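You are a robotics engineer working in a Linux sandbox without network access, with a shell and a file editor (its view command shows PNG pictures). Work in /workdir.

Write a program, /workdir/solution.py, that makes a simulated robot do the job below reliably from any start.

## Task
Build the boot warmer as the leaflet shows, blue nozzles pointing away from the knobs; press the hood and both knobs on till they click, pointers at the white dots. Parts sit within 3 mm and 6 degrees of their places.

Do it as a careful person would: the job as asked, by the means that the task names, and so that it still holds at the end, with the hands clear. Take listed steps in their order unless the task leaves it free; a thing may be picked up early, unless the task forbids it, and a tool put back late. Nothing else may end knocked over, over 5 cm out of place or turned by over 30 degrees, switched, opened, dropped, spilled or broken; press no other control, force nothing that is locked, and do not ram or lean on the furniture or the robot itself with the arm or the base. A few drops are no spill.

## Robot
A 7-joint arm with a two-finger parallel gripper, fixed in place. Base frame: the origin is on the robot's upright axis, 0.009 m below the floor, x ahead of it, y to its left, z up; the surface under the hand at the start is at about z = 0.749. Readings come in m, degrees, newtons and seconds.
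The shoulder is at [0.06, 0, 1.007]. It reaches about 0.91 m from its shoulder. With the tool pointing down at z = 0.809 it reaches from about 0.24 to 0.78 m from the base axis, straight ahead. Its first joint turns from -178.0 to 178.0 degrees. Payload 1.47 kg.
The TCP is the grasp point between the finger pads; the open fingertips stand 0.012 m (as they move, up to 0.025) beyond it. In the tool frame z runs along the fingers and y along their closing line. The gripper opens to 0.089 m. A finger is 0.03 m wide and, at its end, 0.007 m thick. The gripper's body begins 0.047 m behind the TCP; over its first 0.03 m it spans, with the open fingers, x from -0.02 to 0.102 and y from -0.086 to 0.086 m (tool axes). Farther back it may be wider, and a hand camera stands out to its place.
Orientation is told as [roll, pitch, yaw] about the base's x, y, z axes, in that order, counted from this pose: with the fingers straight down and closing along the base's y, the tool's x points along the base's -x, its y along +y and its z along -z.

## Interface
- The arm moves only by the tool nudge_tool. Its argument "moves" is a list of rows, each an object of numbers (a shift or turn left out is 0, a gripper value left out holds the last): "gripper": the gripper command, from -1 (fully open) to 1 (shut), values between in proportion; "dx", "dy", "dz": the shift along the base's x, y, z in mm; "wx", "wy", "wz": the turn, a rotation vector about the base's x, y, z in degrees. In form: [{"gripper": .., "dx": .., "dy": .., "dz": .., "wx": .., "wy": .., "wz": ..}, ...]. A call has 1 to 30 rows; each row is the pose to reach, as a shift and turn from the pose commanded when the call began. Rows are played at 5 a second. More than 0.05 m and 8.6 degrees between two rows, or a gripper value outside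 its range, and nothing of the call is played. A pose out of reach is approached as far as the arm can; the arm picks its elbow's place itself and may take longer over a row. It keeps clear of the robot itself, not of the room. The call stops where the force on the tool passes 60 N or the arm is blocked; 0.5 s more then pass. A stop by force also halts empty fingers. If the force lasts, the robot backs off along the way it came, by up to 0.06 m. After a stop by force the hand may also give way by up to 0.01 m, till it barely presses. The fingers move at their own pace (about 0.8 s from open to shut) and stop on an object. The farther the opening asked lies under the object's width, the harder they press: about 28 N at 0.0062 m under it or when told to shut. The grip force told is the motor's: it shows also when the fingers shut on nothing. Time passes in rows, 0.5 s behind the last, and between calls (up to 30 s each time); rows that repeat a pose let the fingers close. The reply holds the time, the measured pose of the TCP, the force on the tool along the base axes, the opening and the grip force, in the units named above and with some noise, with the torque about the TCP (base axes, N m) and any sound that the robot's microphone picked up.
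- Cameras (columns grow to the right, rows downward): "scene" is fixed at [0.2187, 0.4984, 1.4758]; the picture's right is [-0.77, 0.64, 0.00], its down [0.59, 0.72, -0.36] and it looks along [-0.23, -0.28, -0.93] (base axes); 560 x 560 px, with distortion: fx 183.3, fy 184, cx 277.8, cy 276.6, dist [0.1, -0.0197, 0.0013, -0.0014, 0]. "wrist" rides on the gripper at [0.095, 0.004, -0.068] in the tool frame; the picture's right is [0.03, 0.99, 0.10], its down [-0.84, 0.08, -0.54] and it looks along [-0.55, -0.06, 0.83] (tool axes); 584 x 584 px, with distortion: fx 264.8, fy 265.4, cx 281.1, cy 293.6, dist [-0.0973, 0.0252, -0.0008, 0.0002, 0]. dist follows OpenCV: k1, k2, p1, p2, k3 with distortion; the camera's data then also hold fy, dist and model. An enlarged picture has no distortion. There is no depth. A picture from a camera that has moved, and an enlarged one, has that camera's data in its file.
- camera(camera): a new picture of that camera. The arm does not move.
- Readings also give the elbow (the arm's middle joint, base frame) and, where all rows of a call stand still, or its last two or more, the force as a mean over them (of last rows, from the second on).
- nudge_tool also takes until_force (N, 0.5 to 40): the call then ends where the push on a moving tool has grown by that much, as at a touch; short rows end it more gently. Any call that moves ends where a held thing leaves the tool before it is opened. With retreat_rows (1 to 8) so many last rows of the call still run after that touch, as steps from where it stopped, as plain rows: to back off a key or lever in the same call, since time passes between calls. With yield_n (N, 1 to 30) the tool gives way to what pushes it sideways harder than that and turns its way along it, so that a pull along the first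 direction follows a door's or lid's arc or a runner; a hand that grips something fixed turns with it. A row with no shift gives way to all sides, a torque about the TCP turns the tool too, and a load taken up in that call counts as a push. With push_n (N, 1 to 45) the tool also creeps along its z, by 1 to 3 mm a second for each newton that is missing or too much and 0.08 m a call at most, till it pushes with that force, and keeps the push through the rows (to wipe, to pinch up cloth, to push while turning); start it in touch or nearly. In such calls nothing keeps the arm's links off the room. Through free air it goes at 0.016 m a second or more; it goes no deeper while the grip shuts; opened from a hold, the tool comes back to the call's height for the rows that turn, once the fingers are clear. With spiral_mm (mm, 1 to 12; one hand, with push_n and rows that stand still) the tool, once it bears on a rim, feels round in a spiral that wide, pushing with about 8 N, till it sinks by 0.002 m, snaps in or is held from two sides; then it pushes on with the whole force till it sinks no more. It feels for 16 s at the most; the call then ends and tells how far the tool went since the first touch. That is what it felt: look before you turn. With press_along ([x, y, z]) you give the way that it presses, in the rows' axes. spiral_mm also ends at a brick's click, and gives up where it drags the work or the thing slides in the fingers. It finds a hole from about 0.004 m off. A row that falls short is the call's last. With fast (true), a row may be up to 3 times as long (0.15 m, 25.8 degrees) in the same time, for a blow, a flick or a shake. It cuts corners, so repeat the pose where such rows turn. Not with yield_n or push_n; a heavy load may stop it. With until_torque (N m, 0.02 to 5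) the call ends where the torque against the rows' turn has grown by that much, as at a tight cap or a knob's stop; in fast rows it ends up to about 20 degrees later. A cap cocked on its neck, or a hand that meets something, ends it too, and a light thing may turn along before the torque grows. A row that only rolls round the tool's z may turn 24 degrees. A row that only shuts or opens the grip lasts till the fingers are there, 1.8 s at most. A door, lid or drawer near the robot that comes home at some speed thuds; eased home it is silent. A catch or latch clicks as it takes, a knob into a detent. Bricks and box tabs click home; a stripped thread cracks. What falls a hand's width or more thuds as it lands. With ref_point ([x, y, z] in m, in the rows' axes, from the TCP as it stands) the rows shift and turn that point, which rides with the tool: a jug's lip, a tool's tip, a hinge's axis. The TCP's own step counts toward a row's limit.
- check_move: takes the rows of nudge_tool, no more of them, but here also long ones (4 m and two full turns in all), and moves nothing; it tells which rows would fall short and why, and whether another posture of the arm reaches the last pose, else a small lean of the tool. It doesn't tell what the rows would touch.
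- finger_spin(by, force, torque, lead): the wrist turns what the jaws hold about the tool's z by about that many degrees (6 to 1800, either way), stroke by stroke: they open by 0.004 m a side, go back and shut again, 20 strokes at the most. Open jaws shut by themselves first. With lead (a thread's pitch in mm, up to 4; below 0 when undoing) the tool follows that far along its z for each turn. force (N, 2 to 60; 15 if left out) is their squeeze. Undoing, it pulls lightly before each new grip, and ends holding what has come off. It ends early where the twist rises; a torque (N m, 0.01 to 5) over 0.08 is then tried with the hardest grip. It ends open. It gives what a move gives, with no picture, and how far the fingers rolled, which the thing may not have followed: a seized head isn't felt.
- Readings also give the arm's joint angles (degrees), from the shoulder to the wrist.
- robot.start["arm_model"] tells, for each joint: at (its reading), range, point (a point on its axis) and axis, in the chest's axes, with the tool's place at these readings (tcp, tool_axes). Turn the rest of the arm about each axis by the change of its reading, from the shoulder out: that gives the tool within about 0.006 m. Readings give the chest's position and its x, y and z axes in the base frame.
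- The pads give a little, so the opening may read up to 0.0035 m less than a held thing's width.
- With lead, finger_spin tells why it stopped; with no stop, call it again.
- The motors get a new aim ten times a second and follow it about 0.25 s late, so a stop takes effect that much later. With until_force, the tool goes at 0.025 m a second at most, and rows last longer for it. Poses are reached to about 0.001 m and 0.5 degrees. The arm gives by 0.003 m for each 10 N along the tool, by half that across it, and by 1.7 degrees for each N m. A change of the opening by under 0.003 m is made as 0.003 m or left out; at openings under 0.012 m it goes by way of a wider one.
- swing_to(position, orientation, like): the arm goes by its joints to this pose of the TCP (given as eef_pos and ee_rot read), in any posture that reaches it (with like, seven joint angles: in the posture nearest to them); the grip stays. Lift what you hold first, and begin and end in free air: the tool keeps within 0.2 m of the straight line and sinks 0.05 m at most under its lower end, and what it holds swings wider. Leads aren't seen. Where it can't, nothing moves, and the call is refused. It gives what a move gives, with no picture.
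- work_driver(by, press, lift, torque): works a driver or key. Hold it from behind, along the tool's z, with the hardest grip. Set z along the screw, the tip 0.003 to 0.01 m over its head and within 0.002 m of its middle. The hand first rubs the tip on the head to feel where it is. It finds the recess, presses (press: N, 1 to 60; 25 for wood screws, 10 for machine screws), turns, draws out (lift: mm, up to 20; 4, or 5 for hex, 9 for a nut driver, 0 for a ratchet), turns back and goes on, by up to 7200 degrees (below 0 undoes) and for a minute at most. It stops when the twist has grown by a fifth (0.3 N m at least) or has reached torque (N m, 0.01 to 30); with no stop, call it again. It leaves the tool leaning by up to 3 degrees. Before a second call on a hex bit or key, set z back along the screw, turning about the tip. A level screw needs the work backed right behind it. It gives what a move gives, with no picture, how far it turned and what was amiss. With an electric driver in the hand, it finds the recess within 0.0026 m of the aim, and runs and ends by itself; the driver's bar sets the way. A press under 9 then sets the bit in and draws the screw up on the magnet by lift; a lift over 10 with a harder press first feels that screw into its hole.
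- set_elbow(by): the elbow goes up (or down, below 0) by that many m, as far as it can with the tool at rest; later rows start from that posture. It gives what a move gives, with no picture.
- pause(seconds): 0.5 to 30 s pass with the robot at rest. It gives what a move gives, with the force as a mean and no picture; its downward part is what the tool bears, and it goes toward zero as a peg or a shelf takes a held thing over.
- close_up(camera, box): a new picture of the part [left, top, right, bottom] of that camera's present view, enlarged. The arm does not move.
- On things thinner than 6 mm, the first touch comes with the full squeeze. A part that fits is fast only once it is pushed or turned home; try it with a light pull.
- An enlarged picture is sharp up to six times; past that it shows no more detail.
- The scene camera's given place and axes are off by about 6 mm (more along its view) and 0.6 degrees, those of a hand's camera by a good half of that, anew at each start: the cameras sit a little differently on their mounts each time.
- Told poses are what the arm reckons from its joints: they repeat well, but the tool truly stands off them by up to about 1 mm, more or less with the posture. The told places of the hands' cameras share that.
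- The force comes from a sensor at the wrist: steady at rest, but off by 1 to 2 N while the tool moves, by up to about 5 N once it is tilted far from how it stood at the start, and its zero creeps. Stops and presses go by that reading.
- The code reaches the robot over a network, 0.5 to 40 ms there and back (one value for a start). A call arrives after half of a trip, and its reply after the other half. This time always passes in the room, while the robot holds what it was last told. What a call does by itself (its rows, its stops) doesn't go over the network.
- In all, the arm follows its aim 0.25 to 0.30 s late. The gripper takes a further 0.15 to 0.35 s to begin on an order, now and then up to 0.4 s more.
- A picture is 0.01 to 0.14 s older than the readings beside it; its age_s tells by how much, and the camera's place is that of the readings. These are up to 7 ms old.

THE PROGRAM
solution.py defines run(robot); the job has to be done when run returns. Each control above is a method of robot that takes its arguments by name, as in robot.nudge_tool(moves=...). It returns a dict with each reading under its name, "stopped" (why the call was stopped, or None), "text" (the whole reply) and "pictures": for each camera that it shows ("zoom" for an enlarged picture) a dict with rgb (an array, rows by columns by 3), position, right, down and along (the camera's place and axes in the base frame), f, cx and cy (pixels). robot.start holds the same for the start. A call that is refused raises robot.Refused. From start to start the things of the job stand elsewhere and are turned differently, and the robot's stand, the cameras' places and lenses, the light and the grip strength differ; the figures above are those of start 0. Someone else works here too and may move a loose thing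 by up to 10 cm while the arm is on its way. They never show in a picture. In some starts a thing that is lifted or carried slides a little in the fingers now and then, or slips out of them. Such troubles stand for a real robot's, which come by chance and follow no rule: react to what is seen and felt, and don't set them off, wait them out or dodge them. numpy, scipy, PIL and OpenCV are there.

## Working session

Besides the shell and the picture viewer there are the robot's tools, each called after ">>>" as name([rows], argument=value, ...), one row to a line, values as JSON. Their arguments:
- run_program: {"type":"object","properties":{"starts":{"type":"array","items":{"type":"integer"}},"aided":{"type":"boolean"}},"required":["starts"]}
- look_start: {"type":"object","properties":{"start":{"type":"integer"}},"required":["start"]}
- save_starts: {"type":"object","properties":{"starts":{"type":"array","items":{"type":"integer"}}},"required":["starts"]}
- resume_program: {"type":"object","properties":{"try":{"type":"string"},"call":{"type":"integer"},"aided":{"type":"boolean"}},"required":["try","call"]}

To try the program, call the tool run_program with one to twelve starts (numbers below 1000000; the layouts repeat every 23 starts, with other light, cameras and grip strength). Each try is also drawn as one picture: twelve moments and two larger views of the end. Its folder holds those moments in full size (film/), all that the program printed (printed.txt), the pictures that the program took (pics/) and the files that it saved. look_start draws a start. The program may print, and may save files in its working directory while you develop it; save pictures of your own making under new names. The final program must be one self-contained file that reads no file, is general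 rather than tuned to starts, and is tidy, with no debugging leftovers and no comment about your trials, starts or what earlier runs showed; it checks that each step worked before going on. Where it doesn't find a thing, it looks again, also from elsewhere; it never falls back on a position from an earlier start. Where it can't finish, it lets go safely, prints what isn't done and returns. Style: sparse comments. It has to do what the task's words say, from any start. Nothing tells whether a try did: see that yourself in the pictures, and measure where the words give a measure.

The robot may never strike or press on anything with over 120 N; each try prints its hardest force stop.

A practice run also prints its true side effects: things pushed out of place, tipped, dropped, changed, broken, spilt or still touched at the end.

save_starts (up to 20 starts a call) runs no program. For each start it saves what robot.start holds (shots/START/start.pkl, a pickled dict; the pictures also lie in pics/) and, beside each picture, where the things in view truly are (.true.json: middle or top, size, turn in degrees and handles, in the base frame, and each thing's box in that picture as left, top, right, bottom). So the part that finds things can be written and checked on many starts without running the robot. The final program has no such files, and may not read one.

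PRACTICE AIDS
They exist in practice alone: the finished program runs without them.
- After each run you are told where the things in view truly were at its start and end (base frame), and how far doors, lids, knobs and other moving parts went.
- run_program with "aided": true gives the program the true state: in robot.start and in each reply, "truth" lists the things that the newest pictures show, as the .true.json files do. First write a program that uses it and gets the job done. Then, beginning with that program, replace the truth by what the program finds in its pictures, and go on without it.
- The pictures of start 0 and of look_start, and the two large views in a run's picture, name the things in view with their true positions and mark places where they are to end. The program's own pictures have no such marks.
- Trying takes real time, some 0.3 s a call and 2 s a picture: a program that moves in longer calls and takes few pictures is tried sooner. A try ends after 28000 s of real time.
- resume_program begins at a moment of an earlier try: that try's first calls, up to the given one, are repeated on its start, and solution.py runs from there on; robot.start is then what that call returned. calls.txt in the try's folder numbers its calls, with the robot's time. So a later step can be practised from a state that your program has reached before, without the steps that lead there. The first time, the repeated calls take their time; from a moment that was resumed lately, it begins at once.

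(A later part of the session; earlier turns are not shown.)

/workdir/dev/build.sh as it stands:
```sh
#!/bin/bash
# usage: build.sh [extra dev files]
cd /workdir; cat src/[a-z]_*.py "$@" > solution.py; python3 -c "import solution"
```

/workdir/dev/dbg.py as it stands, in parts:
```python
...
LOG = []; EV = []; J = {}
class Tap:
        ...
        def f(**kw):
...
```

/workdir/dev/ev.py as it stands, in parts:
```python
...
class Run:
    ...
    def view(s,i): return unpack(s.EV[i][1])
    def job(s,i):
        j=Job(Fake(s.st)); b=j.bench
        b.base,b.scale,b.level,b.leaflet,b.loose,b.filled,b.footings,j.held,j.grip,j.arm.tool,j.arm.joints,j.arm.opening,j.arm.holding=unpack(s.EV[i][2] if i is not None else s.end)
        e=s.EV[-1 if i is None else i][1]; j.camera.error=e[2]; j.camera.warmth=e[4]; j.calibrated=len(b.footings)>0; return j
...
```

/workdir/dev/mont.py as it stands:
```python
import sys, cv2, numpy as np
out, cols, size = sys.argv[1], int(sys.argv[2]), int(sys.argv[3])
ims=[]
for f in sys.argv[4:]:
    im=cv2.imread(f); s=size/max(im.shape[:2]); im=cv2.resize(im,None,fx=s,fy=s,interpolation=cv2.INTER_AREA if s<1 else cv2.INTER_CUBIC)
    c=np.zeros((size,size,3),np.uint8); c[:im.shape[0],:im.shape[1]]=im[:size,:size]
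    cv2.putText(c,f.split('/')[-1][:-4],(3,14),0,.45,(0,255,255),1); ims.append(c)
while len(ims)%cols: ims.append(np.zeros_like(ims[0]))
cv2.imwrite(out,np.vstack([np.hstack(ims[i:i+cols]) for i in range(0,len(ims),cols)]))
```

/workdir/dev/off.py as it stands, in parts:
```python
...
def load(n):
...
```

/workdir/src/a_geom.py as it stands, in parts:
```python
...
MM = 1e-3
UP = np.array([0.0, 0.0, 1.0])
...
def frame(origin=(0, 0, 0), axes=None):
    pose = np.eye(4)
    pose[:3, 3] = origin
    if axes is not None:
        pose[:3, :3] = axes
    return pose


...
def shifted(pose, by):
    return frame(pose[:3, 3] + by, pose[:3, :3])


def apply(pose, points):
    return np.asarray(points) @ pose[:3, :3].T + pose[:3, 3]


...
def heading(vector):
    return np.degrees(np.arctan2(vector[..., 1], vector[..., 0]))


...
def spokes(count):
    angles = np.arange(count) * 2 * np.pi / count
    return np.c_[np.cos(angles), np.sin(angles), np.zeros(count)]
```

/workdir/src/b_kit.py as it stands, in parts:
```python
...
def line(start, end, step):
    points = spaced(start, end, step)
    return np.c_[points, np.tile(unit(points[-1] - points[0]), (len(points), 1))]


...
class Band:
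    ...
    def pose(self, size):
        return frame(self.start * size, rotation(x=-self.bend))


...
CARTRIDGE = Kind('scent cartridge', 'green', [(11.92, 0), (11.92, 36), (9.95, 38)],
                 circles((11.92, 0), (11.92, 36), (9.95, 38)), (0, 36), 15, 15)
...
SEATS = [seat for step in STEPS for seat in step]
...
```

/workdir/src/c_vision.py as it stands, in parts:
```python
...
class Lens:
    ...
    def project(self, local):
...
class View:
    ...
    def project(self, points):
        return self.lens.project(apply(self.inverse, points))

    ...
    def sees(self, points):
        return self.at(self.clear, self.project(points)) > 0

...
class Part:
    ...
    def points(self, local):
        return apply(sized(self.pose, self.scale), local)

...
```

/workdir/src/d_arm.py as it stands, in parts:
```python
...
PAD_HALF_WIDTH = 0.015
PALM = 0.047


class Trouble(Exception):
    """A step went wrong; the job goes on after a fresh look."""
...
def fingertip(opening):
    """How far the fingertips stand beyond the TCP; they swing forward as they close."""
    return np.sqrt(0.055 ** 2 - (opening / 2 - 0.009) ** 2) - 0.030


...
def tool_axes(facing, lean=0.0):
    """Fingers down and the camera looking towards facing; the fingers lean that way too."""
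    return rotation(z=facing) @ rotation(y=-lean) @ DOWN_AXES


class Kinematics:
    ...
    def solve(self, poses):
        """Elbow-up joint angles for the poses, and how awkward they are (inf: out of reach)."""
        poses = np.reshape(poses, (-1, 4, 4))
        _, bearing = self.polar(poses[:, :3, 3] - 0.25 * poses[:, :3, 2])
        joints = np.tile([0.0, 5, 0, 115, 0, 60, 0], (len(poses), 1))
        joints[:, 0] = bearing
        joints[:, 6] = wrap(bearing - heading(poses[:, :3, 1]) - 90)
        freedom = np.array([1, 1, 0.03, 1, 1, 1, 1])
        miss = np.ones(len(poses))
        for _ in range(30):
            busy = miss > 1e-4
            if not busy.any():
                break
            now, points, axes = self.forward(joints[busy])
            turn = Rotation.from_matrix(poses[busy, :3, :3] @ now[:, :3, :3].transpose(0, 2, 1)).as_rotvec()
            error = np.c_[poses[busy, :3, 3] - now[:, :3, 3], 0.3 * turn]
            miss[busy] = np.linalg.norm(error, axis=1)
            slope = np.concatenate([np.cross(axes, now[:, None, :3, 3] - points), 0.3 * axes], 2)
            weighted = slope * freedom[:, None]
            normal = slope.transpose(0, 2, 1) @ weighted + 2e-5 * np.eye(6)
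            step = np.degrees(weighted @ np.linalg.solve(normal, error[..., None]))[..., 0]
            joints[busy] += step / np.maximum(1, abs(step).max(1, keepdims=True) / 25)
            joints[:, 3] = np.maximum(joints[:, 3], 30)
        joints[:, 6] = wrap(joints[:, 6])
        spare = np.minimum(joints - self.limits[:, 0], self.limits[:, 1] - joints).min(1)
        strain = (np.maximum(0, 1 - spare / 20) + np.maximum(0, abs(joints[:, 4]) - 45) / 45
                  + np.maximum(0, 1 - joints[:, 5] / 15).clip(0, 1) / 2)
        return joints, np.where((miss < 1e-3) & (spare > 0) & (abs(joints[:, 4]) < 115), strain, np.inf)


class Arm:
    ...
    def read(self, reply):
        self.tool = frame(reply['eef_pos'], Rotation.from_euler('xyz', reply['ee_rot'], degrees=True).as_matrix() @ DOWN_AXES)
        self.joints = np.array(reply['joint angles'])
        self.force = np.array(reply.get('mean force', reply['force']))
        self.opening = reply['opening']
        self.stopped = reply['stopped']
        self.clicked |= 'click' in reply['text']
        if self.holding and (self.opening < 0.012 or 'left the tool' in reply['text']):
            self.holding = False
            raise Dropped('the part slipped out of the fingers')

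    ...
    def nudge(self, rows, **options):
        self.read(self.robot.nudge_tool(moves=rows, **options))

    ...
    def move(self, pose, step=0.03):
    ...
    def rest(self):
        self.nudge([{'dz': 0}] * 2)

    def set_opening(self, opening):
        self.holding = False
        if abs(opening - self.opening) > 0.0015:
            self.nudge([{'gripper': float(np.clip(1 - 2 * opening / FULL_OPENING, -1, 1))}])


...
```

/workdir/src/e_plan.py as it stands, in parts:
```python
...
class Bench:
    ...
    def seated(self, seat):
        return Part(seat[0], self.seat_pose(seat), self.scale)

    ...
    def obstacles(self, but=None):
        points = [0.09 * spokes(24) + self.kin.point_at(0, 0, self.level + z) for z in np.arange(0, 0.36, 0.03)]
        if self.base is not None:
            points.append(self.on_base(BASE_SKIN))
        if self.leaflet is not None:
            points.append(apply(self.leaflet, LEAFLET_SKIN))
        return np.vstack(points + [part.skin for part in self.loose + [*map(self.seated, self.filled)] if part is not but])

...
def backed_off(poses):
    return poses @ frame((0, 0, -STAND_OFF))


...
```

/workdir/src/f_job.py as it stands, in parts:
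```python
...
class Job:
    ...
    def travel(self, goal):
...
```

>>> run_program(starts=[46,49])

```text
start 46: the program ran to its end; ended at 358 s after 304 calls; force stops 0; side effects: none; picture: runs/010_start46/film.png
truly, at the start (base frame, m): blower base middle [0.301, 0.466, 0.786], turned -38.0 degrees; air pipe middle [-0.046, 0.474, 0.796], turned 134.0 degrees; air pipe middle [0.006, 0.636, 0.796], turned -84.0 degrees; air pipe middle [0.017, 0.501, 0.796], turned -49.0 degrees; air pipe middle [0.532, 0.376, 0.796], turned -24.0 degrees; air pipe middle [0.439, 0.584, 0.796], turned -30.0 degrees; air pipe middle [0.44, 0.207, 0.796], turned 118.0 degrees; glove nozzle middle [-0.026, 0.729, 0.79], turned 0.0 degrees; boot nozzle middle [0.551, 0.454, 0.786], turned 34.0 degrees; glove nozzle middle [0.159, 0.63, 0.79], turned -46.0 degrees; boot nozzle middle [0.549, 0.203, 0.786], turned -116.0 degrees; air filter middle [0.203, 0.363, 0.767], turned -1.0 degrees; scent cartridge middle [0.196, 0.296, 0.768], turned 86.0 degrees; filter hood middle [0.334, 0.251, 0.77], turned -168.0 degrees; timer knob middle [0.452, 0.133, 0.758], turned 141.0 degrees; heat knob middle [0.295, 0.204, 0.758], turned 57.0 degrees
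truly, at the end (base frame, m): blower base middle [0.301, 0.466, 0.786], turned -38.0 degrees; air pipe middle [-0.046, 0.474, 0.796], turned 134.0 degrees; air pipe middle [0.006, 0.636, 0.796], turned -84.0 degrees; air pipe middle [0.017, 0.501, 0.796], turned -49.0 degrees; air pipe middle [0.532, 0.376, 0.796], turned -24.0 degrees; air pipe middle [0.481, 0.578, 0.773], turned -93.0 degrees; air pipe middle [0.44, 0.207, 0.796], turned 118.0 degrees; glove nozzle middle [-0.026, 0.729, 0.79], turned 0.0 degrees; boot nozzle middle [0.551, 0.454, 0.786], turned 34.0 degrees; glove nozzle middle [0.159, 0.63, 0.79], turned -46.0 degrees; boot nozzle middle [0.549, 0.203, 0.786], turned -116.0 degrees; scent cartridge middle [0.253, 0.451, 0.837], turned -72.0 degrees; filter hood middle [0.192, 0.499, 0.827], turned 123.0 degrees; timer knob middle [0.313, 0.403, 0.817], turned -38.0 degrees; heat knob middle [0.364, 0.363, 0.817], turned -38.0 degrees; leaflet middle [0.6, 0.646, 0.875], turned -45.0 degrees
imer knob r0.41 tilt -0 -> (48, -42, 56.0) t234 [1s]
  inspect #204 [ 0.42 -0.3  -0.03 -0.01 -0.   -0.2 ] m0.91 [0s]
  measure_grip #215 [ 0.03  0.41 -0.4   0.06 -0.14  0.32] m0.92 [0s]
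  measure_seat #215 [ 0.27 -0.06  0.38 -0.04  0.   -0.04] m0.69 [0s]
  PROFILE timer knob [0.08 0.55] 2.2:2(-0,-1) 2.2:4(-1,-1) 2.2:7(-2,-2) 2.1:9(-2,-3) 2.1:11(-3,-4) 2.0:13(-3,-5) 2.0:15(-4,-6) 1.8:17(-4,-7) 1.5:17(-3,-6)
  after [ 0.31  0.23  0.6  -0.17 -0.29  0.02] on base [ 48.37 -41.66  58.74] yaw 0.3 m0.94
  plan #245 == heat knob r0.31 tilt -0 -> (113, -42, 56.0) t288 [1s]
  inspect #250 [ 0.3   0.42  0.01 -0.01 -0.01  0.89] m0.91 [0s]
  measure_grip #262 [ 0.15  0.47  0.09  0.   -0.03  0.05] m0.92 [0s]
  measure_seat #262 [ 0.23  0.48  0.23 -0.08 -0.06  0.06] m0.73 [0s]
  PROFILE heat knob [-0.17  0.63] 2.4:2(-0,-0) 2.4:4(-1,-1) 2.3:6(-1,-2) 2.3:8(-2,-3) 2.3:11(-3,-4) 2.2:12(-4,-4) 2.2:15(-4,-5) 2.1:16(-5,-6) 2.0:18(-5,-7)
    #289 t337 {} p[364.6 362.3 836.6] F[-0.83 -0.03  1.48] o40.8 heard: snap
  after [-0.12 -0.08  0.36  0.21 -0.2   0.14] on base [112.93 -41.11  58.72] yaw 0.3 m0.92
  plan #292 == air pipe r0.70 tilt 10 -> (-105, 42, 56.0) t340 [1s]
  inspect #298 [ 0.44 -0.13  0.19 -0.04 -0.01 -0.03] m0.89 [0s]
    #304 t358 {} p[369.7 584.2 941.7] F[ 0.2  0.6 -0.3] o0.0 heard: thud | stopped in row 8: the held thing left the tool
Traceback (most recent call last):
  File "solution.py", line 1444, in run
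    try: job.build()
         ~~~~~~~~~^^
  File "solution.py", line 1370, in build
    self.place(end, seat)
    ~~~~~~~~~~^^^^^^^^^^^
  File "solution.py", line 1320, in place
    self.travel(shifted(end @ self.grip, (entry + HOVER) * UP))
    ~~~~~~~~~~~^^^^^^^^^^^^^^^^^^^^^^^^^^^^^^^^^^^^^^^^^^^^^^^^
  File "solution.py", line 1114, in travel
    arm.follow([*self.kin.forward(spaced(*joints, 7)[1:-1])[0], over], 0.03)
    ~~~~~~~~~~^^^^^^^^^^^^^^^^^^^^^^^^^^^^^^^^^^^^^^^^^^^^^^^^^^^^^^^^^^^^^^
  File "solution.py", line 825, in follow
    self.nudge([self.row(pose) for pose in leg], **options)
    ~~~~~~~~~~^^^^^^^^^^^^^^^^^^^^^^^^^^^^^^^^^^^^^^^^^^^^^
  File "solution.py", line 812, in nudge
    self.read(self.robot.nudge_tool(moves=rows, **options))
    ~~~~~~~~~^^^^^^^^^^^^^^^^^^^^^^^^^^^^^^^^^^^^^^^^^^^^^^
  File "solution.py", line 805, in read
    raise Dropped('the part slipped out of the fingers')
<run_path>.Dropped: the part slipped out of the fingers




























































END filled 5 calls 304 t 358 cpu 34

start 49: the program ran to its end; ended at 533 s after 497 calls; force stops 0; side effects: none; picture: runs/010_start49/film.png
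truly, at the start (base frame, m): blower base middle [0.329, 0.524, 0.784], turned -40.0 degrees; air pipe middle [0.61, 0.32, 0.794], turned -79.0 degrees; air pipe middle [0.597, 0.464, 0.794], turned 170.0 degrees; air pipe middle [0.021, 0.611, 0.794], turned -2.0 degrees; air pipe middle [0.422, 0.678, 0.794], turned -93.0 degrees; air pipe middle [0.162, 0.682, 0.794], turned -112.0 degrees; air pipe middle [0.602, 0.241, 0.794], turned -81.0 degrees; glove nozzle middle [-0.031, 0.711, 0.787], turned -168.0 degrees; boot nozzle middle [0.089, 0.816, 0.783], turned 143.0 degrees; glove nozzle middle [0.485, 0.252, 0.787], turned 166.0 degrees; boot nozzle middle [0.017, 0.496, 0.783], turned 145.0 degrees; air filter middle [0.144, 0.451, 0.764], turned 36.0 degrees; scent cartridge middle [0.215, 0.396, 0.765], turned -113.0 degrees; filter hood middle [0.263, 0.332, 0.767], turned -31.0 degrees; timer knob middle [0.498, 0.394, 0.754], turned 179.0 degrees; heat knob middle [0.348, 0.333, 0.754], turned -82.0 degrees
truly, at the end (base frame, m): blower base middle [0.329, 0.524, 0.784], turned -40.0 degrees; air pipe middle [0.442, 0.488, 0.852], turned 17.0 degrees; air pipe middle [0.328, 0.582, 0.852], turned -51.0 degrees; air pipe middle [0.021, 0.611, 0.794], turned -2.0 degrees; air pipe middle [0.272, 0.629, 0.852], turned -132.0 degrees; air pipe middle [0.385, 0.534, 0.852], turned 29.0 degrees; air pipe middle [0.602, 0.241, 0.794], turned -81.0 degrees; glove nozzle middle [-0.031, 0.711, 0.787], turned -168.0 degrees; boot nozzle middle [0.089, 0.816, 0.783], turned 143.0 degrees; glove nozzle middle [0.485, 0.252, 0.787], turned 166.0 degrees; boot nozzle middle [0.017, 0.496, 0.783], turned 145.0 degrees; scent cartridge middle [0.278, 0.51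, 0.837], turned 43.0 degrees; filter hood middle [0.216, 0.561, 0.827], turned 20.0 degrees; timer knob middle [0.34, 0.458, 0.814], turned -39.0 degrees; heat knob middle [0.392, 0.415, 0.814], turned -38.0 degrees
(-0,-1) -0.5:6(-1,-1) -0.5:7(-1,-2) -0.5:8(-1,-3)
  after [ 0.31 -0.72 -0.26 -0.04 -0.03  0.  ] on base [-105.03   42.43   56.53] yaw 0.1 m0.88
  plan #352 == air pipe r0.71 tilt -10 -> (-35, 42, 56.0) t371 [1s]
  inspect #357 [-0.43 -0.1   0.39 -0.03 -0.   -0.01] m0.89 [0s]
  measure_grip #368 [-0.02 -0.03 -0.57  0.09  0.49  0.1 ] m0.87 [0s]
  measure_seat #368 [-0.26  0.31  1.12 -0.17 -0.02 -0.01] m0.67 [0s]
  PROFILE air pipe [-0.12  0.16] -0.5:2(-0,-0) -0.5:4(-0,-1) -0.6:5(-1,-1) -0.6:7(-1,-0) -0.6:7(0,0) -0.6:9(-1,-2)
  after [-0.35 -0.19 -0.2  -0.13  0.24 -0.  ] on base [-34.93  42.56  56.32] yaw 179.6 m0.88
  plan #397 == air pipe r0.69 tilt 10 -> (35, 42, 56.0) t417 [1s]
  inspect #402 [ 0.24 -0.11  0.25  0.13 -0.01 -0.05] m0.89 [0s]
  measure_grip #413 [-0.51  0.16  0.62 -0.01  0.4   0.01] m0.89 [0s]
  measure_seat #413 [ 0.28 -0.04  1.24 -0.08  0.15 -0.09] m0.70 [0s]
  PROFILE air pipe [-0.49  0.03] -1.1:3(0,-0) -1.1:5(-0,-1) -1.1:6(-0,-1) -1.1:7(-1,-1) -1.1:9(-1,-0)
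  after [ 0.06  0.48  0.23  0.23 -0.1   0.  ] on base [34.89 41.12 56.46] yaw 179.8 m0.88
  plan #445 == air pipe r0.64 tilt -0 -> (105, 42, 56.0) t473 [1s]
  inspect #450 [ 0.04 -0.1   0.28 -0.02 -0.12 -0.04] m0.84 [0s]
  measure_grip #460 [ 0.47 -0.14 -0.44  0.1   0.48 -0.  ] m0.86 [0s]
  measure_seat #460 [-0.01 -0.15  0.46  0.12 -0.09  0.24] m0.74 [0s]
  PROFILE air pipe [-0.12  0.75] -0.3:2(0,-0) -0.3:4(-0,-1) -0.3:5(-0,-1) -0.3:7(0,-1) -0.3:8(-0,-2) -0.3:9(-0,-0)
  after [ 0.05 -0.37  0.13  0.02  0.07 -0.  ] on base [105.14  42.41  56.24] yaw 135.1 m0.86
  plan #492 == glove nozzle r0.72 tilt -30 -> (-35, 42, 131.0) t524 [1s]
  REFUSED 494 swing_to it found no way there; nothing moved
    #497 t533 {} p[-65.6 691.6 868.8] F[-0.4 -0.3 -2.6] o49.9 stopped in row 5: the arm was blocked (arm near the robot's body)
Traceback (most recent call last):
  File "solution.py", line 1444, in run
    try: job.build()
         ~~~~~~~~~^^
  File "solution.py", line 1368, in build
    end, seat = self.pick(self.open_seats())
                ~~~~~~~~~^^^^^^^^^^^^^^^^^^^
  File "solution.py", line 1272, in pick
    self.travel(backed_off(part.pose @ grip))
    ~~~~~~~~~~~^^^^^^^^^^^^^^^^^^^^^^^^^^^^^^
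  File "solution.py", line 1119, in travel
    arm.move(goal)
    ~~~~~~~~^^^^^^
  File "solution.py", line 835, in move
    raise Trouble('the arm was stopped')
<run_path>.Trouble: the arm was stopped




























































END filled 9 calls 497 t 533 cpu 41
```

```bash
cd /workdir; for n in 46 49; do grep -v '^$' runs/010_start$n/printed.txt | grep -v 'inspect\|measure_' | cut -c1-420; done
```

```text
  REFUSED 18 swing_to it found no way there; nothing moved
  adopt_base #37 True base [300.1  467.79 754.5 ] yaw -38.3 s 1.0085 err [-3.5   4.72  4.44 -0.1   0.1  -0.16] n7 [0s]
  adopt_base #62 True base [301.1  466.42 749.24] yaw -38.4 s 1.0084 err [-2.42  4.3  10.46 -0.18  0.09 -0.01] n12 [0s]
  adopt_base #62 True base [301.14 466.44 749.44] yaw -38.5 s 1.0088 err [-2.45  4.64 10.02 -0.12  0.09  0.  ] n12 [0s]
  locate_parts #62 fi0.85 he0.81 gl0.80 gl0.81 bo0.89 bo0.81 sc0.84 ti0.75 ho0.86 pi0.85 pi0.85 pi0.83 pi0.82 pi0.79 pi0.80 miss [] next filter0.44 air pi0.41 [16s]
  plan #62 == air filter r0.39 tilt -0 -> (-105, -42, 56.0) t67 [1s]
  PROFILE air filter [0.41 0.58] 7.9:2(0,-1) 5.8:0(1,-2) 0.4:1(1,-1) -0.4:3(-0,-1) -0.5:4(-0,-2) -0.5:6(-1,-2) -0.5:8(-1,-4) -0.6:10(-1,-4)
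  after [-0.05 -0.06  0.44 -0.97 -0.01  0.01] on base [-104.4   -40.94   55.79] yaw 104.9 m0.90
  plan #106 == filter hood r0.37 tilt -0 -> (-105, -42, 56.0) t128 [2s]
    #154 t182 {} p[192.  499.3 842.6] F[-1.2 -2.7  8.2] o55.5 heard: snap
  PROFILE filter hood [0.26 0.28] 0.8:2(-1,-0) 0.8:3(-1,-0) 0.6:4(-1,-1) 0.6:6(-1,-2) 0.5:8(-2,-2) 0.0:9(-1,-3)snap
  after [-0.42  0.27 -0.18 -0.12 -0.02  0.  ] on base [-105.38  -41.37   56.33] yaw -30.3 m0.87
  plan #159 == scent cartridge r0.33 tilt -0 -> (-28, -42, 56.0) t186 [1s]
  PROFILE scent cartridge [-0.33  0.59] 15.0:3(-1,1) 15.0:4(-1,-1) 15.0:6(-1,-2) 15.0:8(-1,-3) 15.0:9(-2,-2) 14.8:11(-2,-4) 14.8:13(-3,-4) 14.8:14(-3,-5) 14.8:16(-3,-6) 14.8:18(-4,-7)
  after [-0.12 -0.07 -1.92  0.98  0.55 -0.06] on base [-28.16 -40.92  68.92] yaw -119.8 m0.88
  plan #198 == timer knob r0.41 tilt -0 -> (48, -42, 56.0) t234 [1s]
  PROFILE timer knob [0.08 0.55] 2.2:2(-0,-1) 2.2:4(-1,-1) 2.2:7(-2,-2) 2.1:9(-2,-3) 2.1:11(-3,-4) 2.0:13(-3,-5) 2.0:15(-4,-6) 1.8:17(-4,-7) 1.5:17(-3,-6)
  after [ 0.31  0.23  0.6  -0.17 -0.29  0.02] on base [ 48.37 -41.66  58.74] yaw 0.3 m0.94
  plan #245 == heat knob r0.31 tilt -0 -> (113, -42, 56.0) t288 [1s]
  PROFILE heat knob [-0.17  0.63] 2.4:2(-0,-0) 2.4:4(-1,-1) 2.3:6(-1,-2) 2.3:8(-2,-3) 2.3:11(-3,-4) 2.2:12(-4,-4) 2.2:15(-4,-5) 2.1:16(-5,-6) 2.0:18(-5,-7)
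    #289 t337 {} p[364.6 362.3 836.6] F[-0.83 -0.03  1.48] o40.8 heard: snap
  after [-0.12 -0.08  0.36  0.21 -0.2   0.14] on base [112.93 -41.11  58.72] yaw 0.3 m0.92
  plan #292 == air pipe r0.70 tilt 10 -> (-105, 42, 56.0) t340 [1s]
    #304 t358 {} p[369.7 584.2 941.7] F[ 0.2  0.6 -0.3] o0.0 heard: thud | stopped in row 8: the held thing left the tool
Traceback (most recent call last):
  File "solution.py", line 1444, in run
    try: job.build()
         ~~~~~~~~~^^
  File "solution.py", line 1370, in build
    self.place(end, seat)
    ~~~~~~~~~~^^^^^^^^^^^
  File "solution.py", line 1320, in place
    self.travel(shifted(end @ self.grip, (entry + HOVER) * UP))
    ~~~~~~~~~~~^^^^^^^^^^^^^^^^^^^^^^^^^^^^^^^^^^^^^^^^^^^^^^^^
  File "solution.py", line 1114, in travel
    arm.follow([*self.kin.forward(spaced(*joints, 7)[1:-1])[0], over], 0.03)
    ~~~~~~~~~~^^^^^^^^^^^^^^^^^^^^^^^^^^^^^^^^^^^^^^^^^^^^^^^^^^^^^^^^^^^^^^
  File "solution.py", line 825, in follow
    self.nudge([self.row(pose) for pose in leg], **options)
    ~~~~~~~~~~^^^^^^^^^^^^^^^^^^^^^^^^^^^^^^^^^^^^^^^^^^^^^
  File "solution.py", line 812, in nudge
    self.read(self.robot.nudge_tool(moves=rows, **options))
    ~~~~~~~~~^^^^^^^^^^^^^^^^^^^^^^^^^^^^^^^^^^^^^^^^^^^^^^
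  File "solution.py", line 805, in read
    raise Dropped('the part slipped out of the fingers')
<run_path>.Dropped: the part slipped out of the fingers
END filled 5 calls 304 t 358 cpu 34
  REFUSED 3 swing_to it found no way there; nothing moved
  adopt_base #38 True base [326.28 524.41 744.34] yaw -39.3 s 1.0469 err [ 3.73 -0.    1.95  0.09 -0.29 -0.45] n7 [0s]
  adopt_base #63 True base [327.86 524.83 745.23] yaw -39.4 s 1.0500 err [ 4.66 -1.69  0.19 -0.03 -0.29 -0.35] n12 [0s]
  adopt_base #63 True base [327.95 524.89 745.27] yaw -39.4 s 1.0508 err [ 4.63 -1.55 -0.03 -0.   -0.28 -0.35] n12 [0s]
  locate_parts #63 fi0.86 he0.84 gl0.81 gl0.85 bo0.81 bo0.82 sc0.81 ti0.84 ho0.89 pi0.85 pi0.83 pi0.83 pi0.84 pi0.82 pi0.78 miss [] next air pi0.36 filter0.35 [18s]
  plan #63 == air filter r0.46 tilt -0 -> (-105, -42, 56.0) t64 [1s]
  PROFILE air filter [-0.43  0.96] 0.2:2(0,0) 0.2:4(0,-1) 0.1:6(0,-1) 0.1:7(-0,-2) 0.1:8(1,-0) 0.1:9(1,-1)
  after [ 0.09  0.08  0.14 -0.2   0.16  0.01] on base [-105.23  -41.34   56.24] yaw -150.1 m0.85
  plan #111 == filter hood r0.39 tilt -0 -> (-105, -42, 56.0) t132 [1s]
  PROFILE filter hood [-0.11  0.58] 1.3:2(0,-0) 1.2:5(0,-1) 1.2:6(-0,-2) 1.2:8(-0,-3) 1.2:9(-1,-4) 1.1:11(-1,-5) 1.1:13(-1,-6) 1.1:14(-1,-7) 1.1:16(-2,-8) 1.0:18(-2,-9)
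  after [-0.1  -0.2   0.2   0.15 -0.01  0.  ] on base [-105.1   -41.39   57.8 ] yaw 90.1 m0.92
  plan #172 == scent cartridge r0.43 tilt -0 -> (-28, -42, 56.0) t189 [2s]
  PROFILE scent cartridge [0.42 0.71] 12.5:2(-0,-0) 12.5:4(-0,-1) 12.5:6(-1,-2) 12.5:8(-1,-3) 12.5:7(-1,-3) 12.5:9(-1,-3) 12.4:11(-2,-4) 12.4:12(-1,-4) 12.4:14(-2,-6) 12.4:16(-3,-7) 12.4:18(-3,-8)
  after [ 1.04 -0.63  0.81 -0.1  -0.37  0.  ] on base [-28.88 -40.86  69.31] yaw -164.9 m0.91
  plan #215 == timer knob r0.59 tilt -0 -> (48, -42, 56.0) t235 [1s]
    #255 t277 {} p[339.  458.5 836. ] F[-2.3 -4.4 11.5] o30.7 heard: snap
  PROFILE timer knob [ 0.45 -0.22] 1.6:2(0,-0) 1.6:4(-0,-1) 1.7:6(-1,-2) 1.7:8(-2,-3) 1.6:10(-2,-4) 1.5:12(-3,-5) 0.6:12(-2,-5)snap
  after [-0.45  0.56  0.84 -0.03  0.38  0.24] on base [ 47.97 -41.54  57.94] yaw 0.6 m0.93
  plan #260 == heat knob r0.44 tilt -0 -> (113, -42, 56.0) t282 [1s]
    #298 t317 {} p[391.8 414.8 836.5] F[-2.1 -4.1 11.8] o31.2 heard: snap
  PROFILE heat knob [ 0.13 -0.04] 2.1:3(-0,-0) 2.1:4(-1,-1) 2.0:6(-1,-2) 2.0:8(-1,-2) 1.9:9(-1,-3) 1.8:11(-2,-3) 1.0:12(-2,-4)snap
  after [-0.42  0.56  0.62  0.01  0.01  0.75] on base [112.76 -41.29  58.06] yaw 0.7 m0.94
  plan #303 == air pipe r0.77 tilt -20 -> (-105, 42, 56.0) t322 [1s]
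  PROFILE air pipe [0.01 1.  ] -0.4:3(-0,-0) -0.4:4(-0,-1) -0.5:6(-1,-1) -0.5:7(-1,-2) -0.5:8(-1,-3)
  after [ 0.31 -0.72 -0.26 -0.04 -0.03  0.  ] on base [-105.03   42.43   56.53] yaw 0.1 m0.88
  plan #352 == air pipe r0.71 tilt -10 -> (-35, 42, 56.0) t371 [1s]
  PROFILE air pipe [-0.12  0.16] -0.5:2(-0,-0) -0.5:4(-0,-1) -0.6:5(-1,-1) -0.6:7(-1,-0) -0.6:7(0,0) -0.6:9(-1,-2)
  after [-0.35 -0.19 -0.2  -0.13  0.24 -0.  ] on base [-34.93  42.56  56.32] yaw 179.6 m0.88
  plan #397 == air pipe r0.69 tilt 10 -> (35, 42, 56.0) t417 [1s]
  PROFILE air pipe [-0.49  0.03] -1.1:3(0,-0) -1.1:5(-0,-1) -1.1:6(-0,-1) -1.1:7(-1,-1) -1.1:9(-1,-0)
  after [ 0.06  0.48  0.23  0.23 -0.1   0.  ] on base [34.89 41.12 56.46] yaw 179.8 m0.88
  plan #445 == air pipe r0.64 tilt -0 -> (105, 42, 56.0) t473 [1s]
  PROFILE air pipe [-0.12  0.75] -0.3:2(0,-0) -0.3:4(-0,-1) -0.3:5(-0,-1) -0.3:7(0,-1) -0.3:8(-0,-2) -0.3:9(-0,-0)
  after [ 0.05 -0.37  0.13  0.02  0.07 -0.  ] on base [105.14  42.41  56.24] yaw 135.1 m0.86
  plan #492 == glove nozzle r0.72 tilt -30 -> (-35, 42, 131.0) t524 [1s]
  REFUSED 494 swing_to it found no way there; nothing moved
    #497 t533 {} p[-65.6 691.6 868.8] F[-0.4 -0.3 -2.6] o49.9 stopped in row 5: the arm was blocked (arm near the robot's body)
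Traceback (most recent call last):
  File "solution.py", line 1444, in run
    try: job.build()
         ~~~~~~~~~^^
  File "solution.py", line 1368, in build
    end, seat = self.pick(self.open_seats())
                ~~~~~~~~~^^^^^^^^^^^^^^^^^^^
  File "solution.py", line 1272, in pick
    self.travel(backed_off(part.pose @ grip))
    ~~~~~~~~~~~^^^^^^^^^^^^^^^^^^^^^^^^^^^^^^
  File "solution.py", line 1119, in travel
    arm.move(goal)
    ~~~~~~~~^^^^^^
  File "solution.py", line 835, in move
    raise Trouble('the arm was stopped')
<run_path>.Trouble: the arm was stopped
END filled 9 calls 497 t 533 cpu 41
```

```bash
cd /workdir
cat > dev/t_mast.py <<'EOF'
exec(open('/workdir/dev/ev.py').read())
ims=[]
for n in range(46,58):
    T,s,V,st=load(n); out=np.zeros((300,300,3),np.uint8); G=np.dstack([*np.meshgrid(np.linspace(-.24,.36,300),np.linspace(.3,-.3,300)),np.full((300,300),.74)])
    for v in V[:4][::-1]:
        ok=v.sees(G)&(apply(v.inverse,G)[...,2]>0)
        if v.tag=='wide': out[ok]=cv2.remap(v.rgb,v.project(G).astype(np.float32),None,cv2.INTER_CUBIC)[ok]
    out=(255*(out/255.)**.6).astype(np.uint8)
    for x in (20,70,120,170,220): cv2.line(out,(x,0),(x,300),(0,160,0)); cv2.line(out,(0,x+30),(300,x+30),(0,160,0))
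    ims.append(out[...,::-1]); print(n,V[3].eye,st['joint angles'])
cv2.imwrite('/workdir/v/a.png',np.vstack([np.hstack(ims[i:i+6]) for i in (0,6)]))
for nm in ('010_start49','010_start46'):
    R=Run(nm)
    for n,name,o,r in R.LOG:
        if n in (2,4,5,17,19,20,493,495,496,497): print(nm,n,name,r['eef_pos'],r['joint angles'],r['elbow'])
EOF
python3 dev/t_mast.py; python3 dev/mont.py v/b.png 4 450 runs/010_start49/film/11*.png shots/{1,3,7}/pics/000_scene.png;  python3 -c "
import cv2,numpy as np
cv2.imwrite('v/a.png',np.vstack([cv2.imread('v/a.png'),cv2.imread('v/b.png')]))"
```

```text
46 [0.05 0.65 1.32] [54.3, -21.9, 0.4, 124.7, 0.1, 77.2, -125.3]
47 [0.4  0.5  1.47] [58.0, -21.0, 0.2, 119.7, 0.1, 81.3, -121.9]
48 [0.05 0.65 1.46] [-85.6, -49.6, 53.8, 127.9, 38.0, 87.5, 134.1]
49 [0.05 0.5  1.47] [102.5, -3.5, 0.9, 105.7, 0.0, 77.7, -76.7]
50 [0.4  0.65 1.47] [77.7, -18.6, -0.1, 115.5, -0.2, 83.1, -102.6]
51 [ 0.4  -0.5   1.48] [37.3, 1.3, 2.2, 101.7, -0.1, 77.0, -140.5]
52 [0.05 0.5  1.31] [60.3, -37.4, -28.2, 137.8, -17.1, 76.8, -138.6]
53 [0.05 0.65 1.32] [90.3, -11.0, 0.0, 113.0, -0.1, 77.9, -89.4]
54 [0.4  0.5  1.46] [104.0, -18.5, 0.4, 118.7, 0.1, 79.9, -75.6]
55 [ 0.4  -0.49  1.47] [76.8, -3.4, 1.6, 105.1, 0.0, 78.5, -101.7]
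56 [0.4  0.65 1.3 ] [64.2, -2.2, 0.6, 100.5, 0.0, 81.7, -115.2]
57 [0.05 0.65 1.46] [51.3, -24.1, 0.3, 132.9, 0.2, 71.2, -128.3]
010_start49 2 nudge_tool [-0.0474, 0.4495, 1.0593] [102.5, -3.5, 0.9, 105.7, 0.0, 77.7, -76.7] [0.0519, 0.0341, 1.3028]
010_start49 4 nudge_tool [-0.0878, 0.3169, 1.1147] [117.3, -47.4, -1.5, 141.4, -1.9, 58.1, 1.8] [0.144, -0.1592, 1.2439]
010_start49 5 nudge_tool [-0.0878, 0.3172, 1.1149] [117.2, -47.3, -1.5, 141.3, -1.9, 58.2, 1.7] [0.1429, -0.1589, 1.2441]
010_start49 19 swing_to [0.4038, 0.0662, 1.1146] [10.8, -47.5, 0.0, 141.6, 0.2, 57.7, -0.1] [-0.1171, -0.0339, 1.2439]
010_start49 20 nudge_tool [0.4038, 0.0666, 1.1158] [10.8, -47.1, 0.1, 141.0, 0.1, 58.4, 0.0] [-0.1159, -0.0332, 1.2451]
010_start49 493 nudge_tool [0.4407, 0.4879, 0.9571] [35.4, 31.8, 23.5, 77.6, -13.1, 72.9, -96.2] [0.207, 0.1299, 1.231]
010_start49 495 nudge_tool [-0.0089, 0.6943, 0.9592] [103.4, 44.7, 0.8, 58.2, -28.2, 73.8, 70.6] [0.003, 0.237, 1.1781]
010_start49 496 nudge_tool [-0.0661, 0.6918, 0.9621] [108.2, 45.2, 2.0, 57.8, -32.3, 73.6, 88.0] [-0.0182, 0.232, 1.176]
010_start49 497 nudge_tool [-0.0656, 0.6916, 0.8688] [107.9, 48.9, 1.3, 66.1, -34.2, 63.4, 93.9] [-0.0189, 0.2432, 1.16]
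010_start46 2 nudge_tool [0.2714, 0.2992, 1.0512] [54.3, -21.9, 0.4, 124.7, 0.1, 77.2, -125.3] [0.024, -0.049, 1.298]
010_start46 4 nudge_tool [0.4041, 0.0642, 1.1157] [10.2, -47.3, 0.3, 141.2, 0.4, 58.2, -0.4] [-0.1169, -0.0321, 1.244]
010_start46 5 nudge_tool [0.4041, 0.0642, 1.1155] [10.2, -47.3, 0.2, 141.2, 0.4, 58.2, -0.4] [-0.1169, -0.0321, 1.244]
010_start46 17 nudge_tool [0.1137, 0.3249, 1.1148] [78.7, -52.0, 1.2, 143.6, 1.7, 60.4, -1.4] [0.02, -0.195, 1.229]
010_start46 19 nudge_tool [-0.0853, 0.3182, 1.1149] [115.9, -47.2, -0.7, 141.2, -1.5, 58.3, 1.2] [0.1392, -0.161, 1.244]
010_start46 20 nudge_tool [-0.0857, 0.3187, 1.1154] [116.0, -47.5, -1.1, 141.6, -1.0, 57.6, 1.0] [0.1399, -0.162, 1.2441]
```

View /workdir/v/a.png

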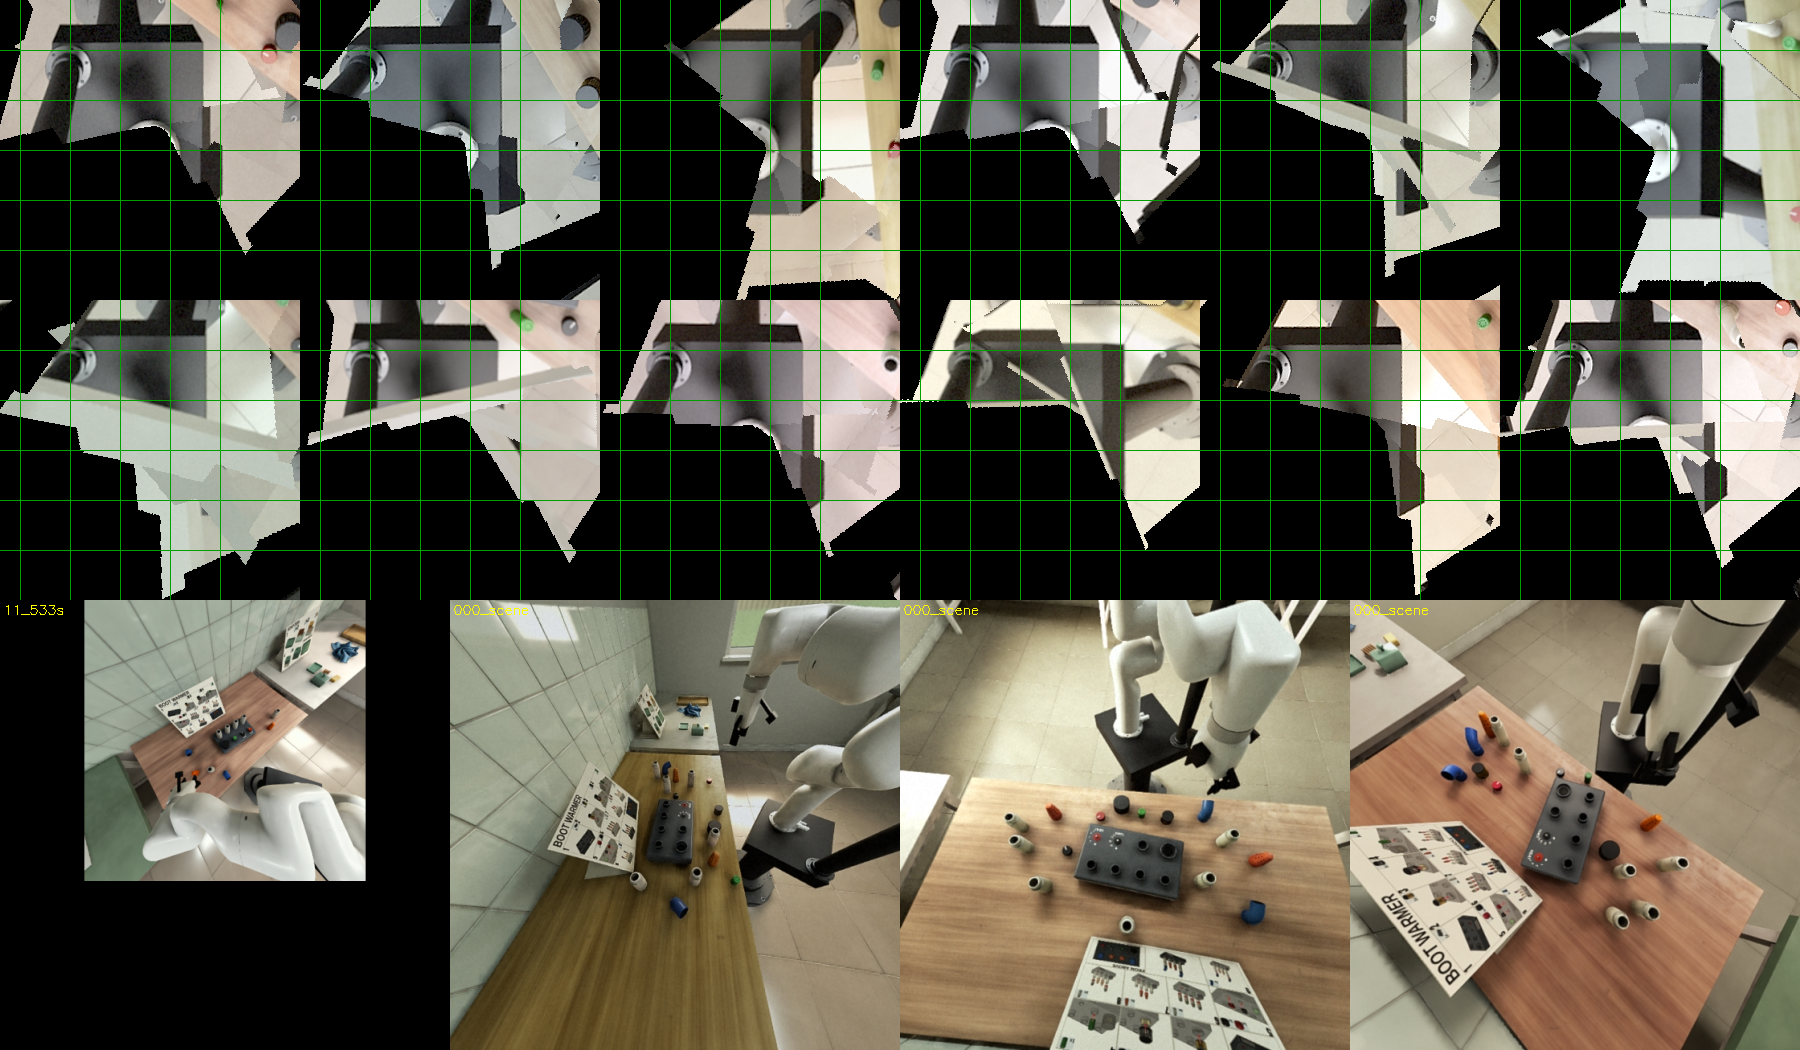

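```bash
cd /workdir && python3 - <<'EOF'
p='src/d_arm.py'; s=open(p).read()
s=s.replace("PALM = 0.047\n","PALM = 0.047\nMAST = np.array([-0.10, 0.17, 0.0])     # the post on the robot's own stand\nBESIDE_MAST = 98.0                      # how far the first joint may turn towards it\n")
s=s.replace("        freedom = np.array([1, 1, 0.03, 1, 1, 1, 1])\n","        freedom = np.tile([1, 1, 0.03, 1, 1, 1, 1], (len(poses), 1))\n")
s=s.replace("weighted = slope * freedom[:, None]","weighted = slope * freedom[busy, :, None]")
s=s.replace("            joints[:, 3] = np.maximum(joints[:, 3], 30)\n","            freedom[joints[:, 0] > BESIDE_MAST, :3] = (0, 1, 1)\n            joints[:, 0] = np.minimum(joints[:, 0], BESIDE_MAST)\n            joints[:, 3] = np.maximum(joints[:, 3], 30)\n")
s=s.replace("+ np.maximum(0, 1 - joints[:, 5] / 15).clip(0, 1) / 2)","+ (1 - joints[:, 5] / 15).clip(0, 1) / 2 + np.maximum(0, bearing - BESIDE_MAST + 6) / 5)")
s=s.replace("& (abs(joints[:, 4]) < 115), strain","& (abs(joints[:, [2, 4]]) < (50, 115)).all(1), strain")
s=s.replace("self.clicked |= 'click' in reply['text']","self.clicked |= 'snap' in reply.get('heard', '')")
open(p,'w').write(s)
p='src/e_plan.py'; s=open(p).read()
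s=s.replace("        if self.base is not None:\n            points.append","        points += [0.04 * spokes(12) + MAST + z * UP for z in self.level + np.arange(0, 0.8, 0.03)]\n        if self.base is not None:\n            points.append"); open(p,'w').write(s)
EOF
cat > dev/x_load.py <<'EOF'
KN={k.name:k for k,_ in SEATS}
def unpack(o):
    if isinstance(o,tuple) and o and isinstance(o[0],str):
        if o[0]=='PART': return Part(KN[o[1]],o[2],o[3])
        if o[0]=='KIND': return KN[o[1]]
    if isinstance(o,(list,tuple)): return type(o)(unpack(x) for x in o)
    return o
def revive(robot,name,n):
    st,E,_,_=pickle.load(open(f'/workdir/runs/{name}/ev.pkl','rb')); e=[e for e in E if e[1][5]>=n][0]
    J['tap']=tap=Tap(robot); tap.start=dict(robot.pause(seconds=.5),arm_model=st['arm_model'],pictures=robot.camera(camera='wrist')['pictures']); J['job']=j=Job(tap); b=j.bench
    b.base,b.scale,b.level,b.leaflet,b.loose,b.filled,b.footings=unpack(e[2])[:7]; j.camera.error=e[1][2]; j.camera.warmth=e[1][4]; j.calibrated=True
    return j
EOF
cat > dev/x_press.py <<'EOF'
def prof(j,dz,fmax,ref,lat=.2,n=45):
    arm=j.arm; arm.rest(); f0=arm.force; o=[]; f=np.zeros(3); p0=arm.tool[:3,3].copy(); L=np.zeros(2)
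    for i in range(n):
        L+=lat*f[:2]; arm.nudge([{'dz':dz,'dx':float(lat*f[0]),'dy':float(lat*f[1])}]); h=LOG[-1][3].get('heard',''); f=arm.force-f0
        if abs(f[2])>1.5 or h or o: o.append('%.1f:%.0f(%.0f)%s'%((arm.tool[2,3]-ref)/MM,f[2],np.hypot(*f[:2]),h))
        if abs(f[2])>fmax: break
    print('PROF',' '.join(o),'lat',L,(arm.tool[:3,3]-p0)/MM); arm.nudge([{'dz':float(f[2]/2.1),'dx':float(-L[0]),'dy':float(-L[1])}])
def run(robot):
  try:
    j=revive(robot,'010_start46',295); arm=j.arm; b=j.bench; arm.set_opening(0)
    for seat in SEATS[2:5]+SEATS[1:2]:
        p=b.seated(seat); top=p.points((0,0,p.kind.height)); pose=frame(top+UP*fingertip(0),tool_axes(heading(b.base[:3,1])+180)); print(p.kind.name)
        j.travel(shifted(pose,.03*UP)); arm.move(shifted(pose,UP*(.015 if p.kind is CARTRIDGE else .004)),.01); prof(j,-1.5,40,pose[2,3]); arm.move(backed_off(pose))
    arm.set_opening(.042)
    for seat,tw in zip(SEATS[3:5],(0,1)):
        p=b.seated(seat); pose=frame(p.pose[:3,3]+UP*.029,tool_axes(heading(b.base[:3,1])+180)); j.travel(backed_off(pose)); arm.move(pose,.01); arm.nudge([{'gripper':1}])
        if tw:
            for i in range(6): arm.nudge([{'wz':2}]); print(LOG[-1][3]['wrist_torque'],end=' ')
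        else: prof(j,1.5,30,pose[2,3],n=14)
        arm.set_opening(.042); arm.move(backed_off(pose))
  except Exception: traceback.print_exc(file=sys.stdout)
EOF
dev/build.sh dev/dbg.py dev/x_load.py dev/x_press.py; sed -n '288,294p' runs/010_start46/calls.txt
```

```text
288 337.1 s nudge_tool
289 338.9 s nudge_tool
290 339.8 s nudge_tool
291 339.9 s close_up
292 342.1 s nudge_tool
293 342.9 s nudge_tool
294 344.8 s swing_to
```

>>> resume_program(try="010_start46", call=291)

```text
start 46: the program ran to its end; ended at 491 s after 170 calls; force stops 0; side effects: none; picture: runs/011_start46/film.png
truly, at the start (base frame, m): blower base middle [0.301, 0.466, 0.786], turned -38.0 degrees; air pipe middle [-0.046, 0.474, 0.796], turned 134.0 degrees; air pipe middle [0.006, 0.636, 0.796], turned -84.0 degrees; air pipe middle [0.017, 0.501, 0.796], turned -49.0 degrees; air pipe middle [0.532, 0.376, 0.796], turned -24.0 degrees; air pipe middle [0.439, 0.584, 0.796], turned -30.0 degrees; air pipe middle [0.44, 0.207, 0.796], turned 118.0 degrees; glove nozzle middle [-0.026, 0.729, 0.79], turned 0.0 degrees; boot nozzle middle [0.551, 0.454, 0.786], turned 34.0 degrees; glove nozzle middle [0.159, 0.63, 0.79], turned -46.0 degrees; boot nozzle middle [0.549, 0.203, 0.786], turned -116.0 degrees; air filter middle [0.203, 0.363, 0.767], turned -1.0 degrees; scent cartridge middle [0.196, 0.296, 0.768], turned 86.0 degrees; filter hood middle [0.334, 0.251, 0.77], turned -168.0 degrees; timer knob middle [0.452, 0.133, 0.758], turned 141.0 degrees; heat knob middle [0.295, 0.204, 0.758], turned 57.0 degrees
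truly, at the end (base frame, m): blower base middle [0.298, 0.464, 0.786], turned -40.0 degrees; air pipe middle [-0.046, 0.474, 0.796], turned 134.0 degrees; air pipe middle [0.006, 0.636, 0.796], turned -84.0 degrees; air pipe middle [0.017, 0.501, 0.796], turned -49.0 degrees; air pipe middle [0.532, 0.376, 0.796], turned -24.0 degrees; air pipe middle [0.439, 0.584, 0.796], turned -30.0 degrees; air pipe middle [0.44, 0.207, 0.796], turned 118.0 degrees; glove nozzle middle [-0.026, 0.729, 0.79], turned 0.0 degrees; boot nozzle middle [0.551, 0.454, 0.786], turned 34.0 degrees; glove nozzle middle [0.159, 0.63, 0.79], turned -46.0 degrees; boot nozzle middle [0.549, 0.203, 0.786], turned -116.0 degrees; scent cartridge middle [0.25, 0.451, 0.825], turned -74.0 degrees; filter hood middle [0.19, 0.5, 0.827], turned 122.0 degrees; timer knob middle [0.308, 0.401, 0.816], turned -38.0 degrees; heat knob middle [0.359, 0.359, 0.817], turned -28.0 degrees; leaflet middle [0.6, 0.646, 0.875], turned -45.0 degrees
scent cartridge
PROF 12.3:4(1) 12.3:7(2) 12.2:8(1) 11.9:11(2) 10.6:11(2) 9.7:12(2) 9.7:14(1) 9.7:16(2) 9.6:19(4) 9.6:21(4) 9.4:23(4) 7.8:22(2) 6.9:22(1) 6.8:24(2) 6.8:27(4) 6.8:28(3) 6.7:32(4) 6.4:33(3) 5.3:33(3) 3.2:32(1) 1.9:32(1) 1.2:32(1) -0.1:33(1) -0.1:35(2) -0.2:39(3) -0.2:40(3) -0.2:43(3) lat [ -4.26 -10.47] [ -0.2  -0.9 -15. ]
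timer knob
    #54 t390 {} p[312.5 403.2 849.1] F[-2.8 -2.  17.2] o0.0 heard: snap
PROF 2.2:4(1) 1.9:8(2) 1.9:9(1) 1.8:13(3) 1.8:15(4) 1.8:16(3) 0.8:17(3)snap 0.8:20(2) 0.8:22(4) 0.8:24(3) 0.8:26(4) 0.8:29(4) 0.9:30(2) 0.9:33(4) 0.9:35(4) 0.9:37(4) 0.9:39(4) 0.9:42(4) lat [-5.31 -8.67] [-0.1 -0.5 -4. ]
heat knob
PROF 2.1:3(1) 2.1:6(3) 2.1:7(1) 1.9:11(3) 1.9:12(2) 1.9:16(3) 2.0:16(2) 2.0:19(2) 2.0:21(3) 2.0:24(3) 2.0:26(3) 2.0:29(3) 2.0:31(4) 2.0:34(4) 2.0:35(3) 2.0:38(4) 2.0:39(3) 2.0:42(3) lat [-6.87 -6.94] [ 0.   0.3 -1.8]
filter hood
PROF 0.0:4(1) 0.0:5(2) 0.0:8(3) 0.0:9(2) 0.0:13(3) 0.0:15(2) 0.0:17(3) 0.0:18(4) 0.0:20(2) 0.0:22(3) -0.1:25(3) -0.1:27(4) 0.0:29(3) -0.1:31(3) -0.1:33(4) 0.0:34(3) 0.0:37(4) 0.0:39(3) -0.1:42(4) lat [ -1.02 -10.05] [ 0.2 -0.3 -4.1]
PROF 0.3:-3(1) 0.3:-7(3) 0.3:-10(2) 0.8:-14(0) 2.8:-14(0) 3.7:-15(2) 5.5:-16(3) 6.5:-15(3) 8.1:-16(4) 9.7:-16(4) 11.6:-15(1) 12.6:-15(2) 14.6:-16(3) 15.7:-15(3) lat [-1.36  4.89] [-1.6  4.5 15.4]
[-0.11, -0.07, -0.06] [-0.01, -0.07, -0.06] [-0.03, -0.05, -0.07] [-0.11, -0.18, -0.07] [-0.03, -0.16, -0.07] [-0.05, -0.14, -0.07]
```

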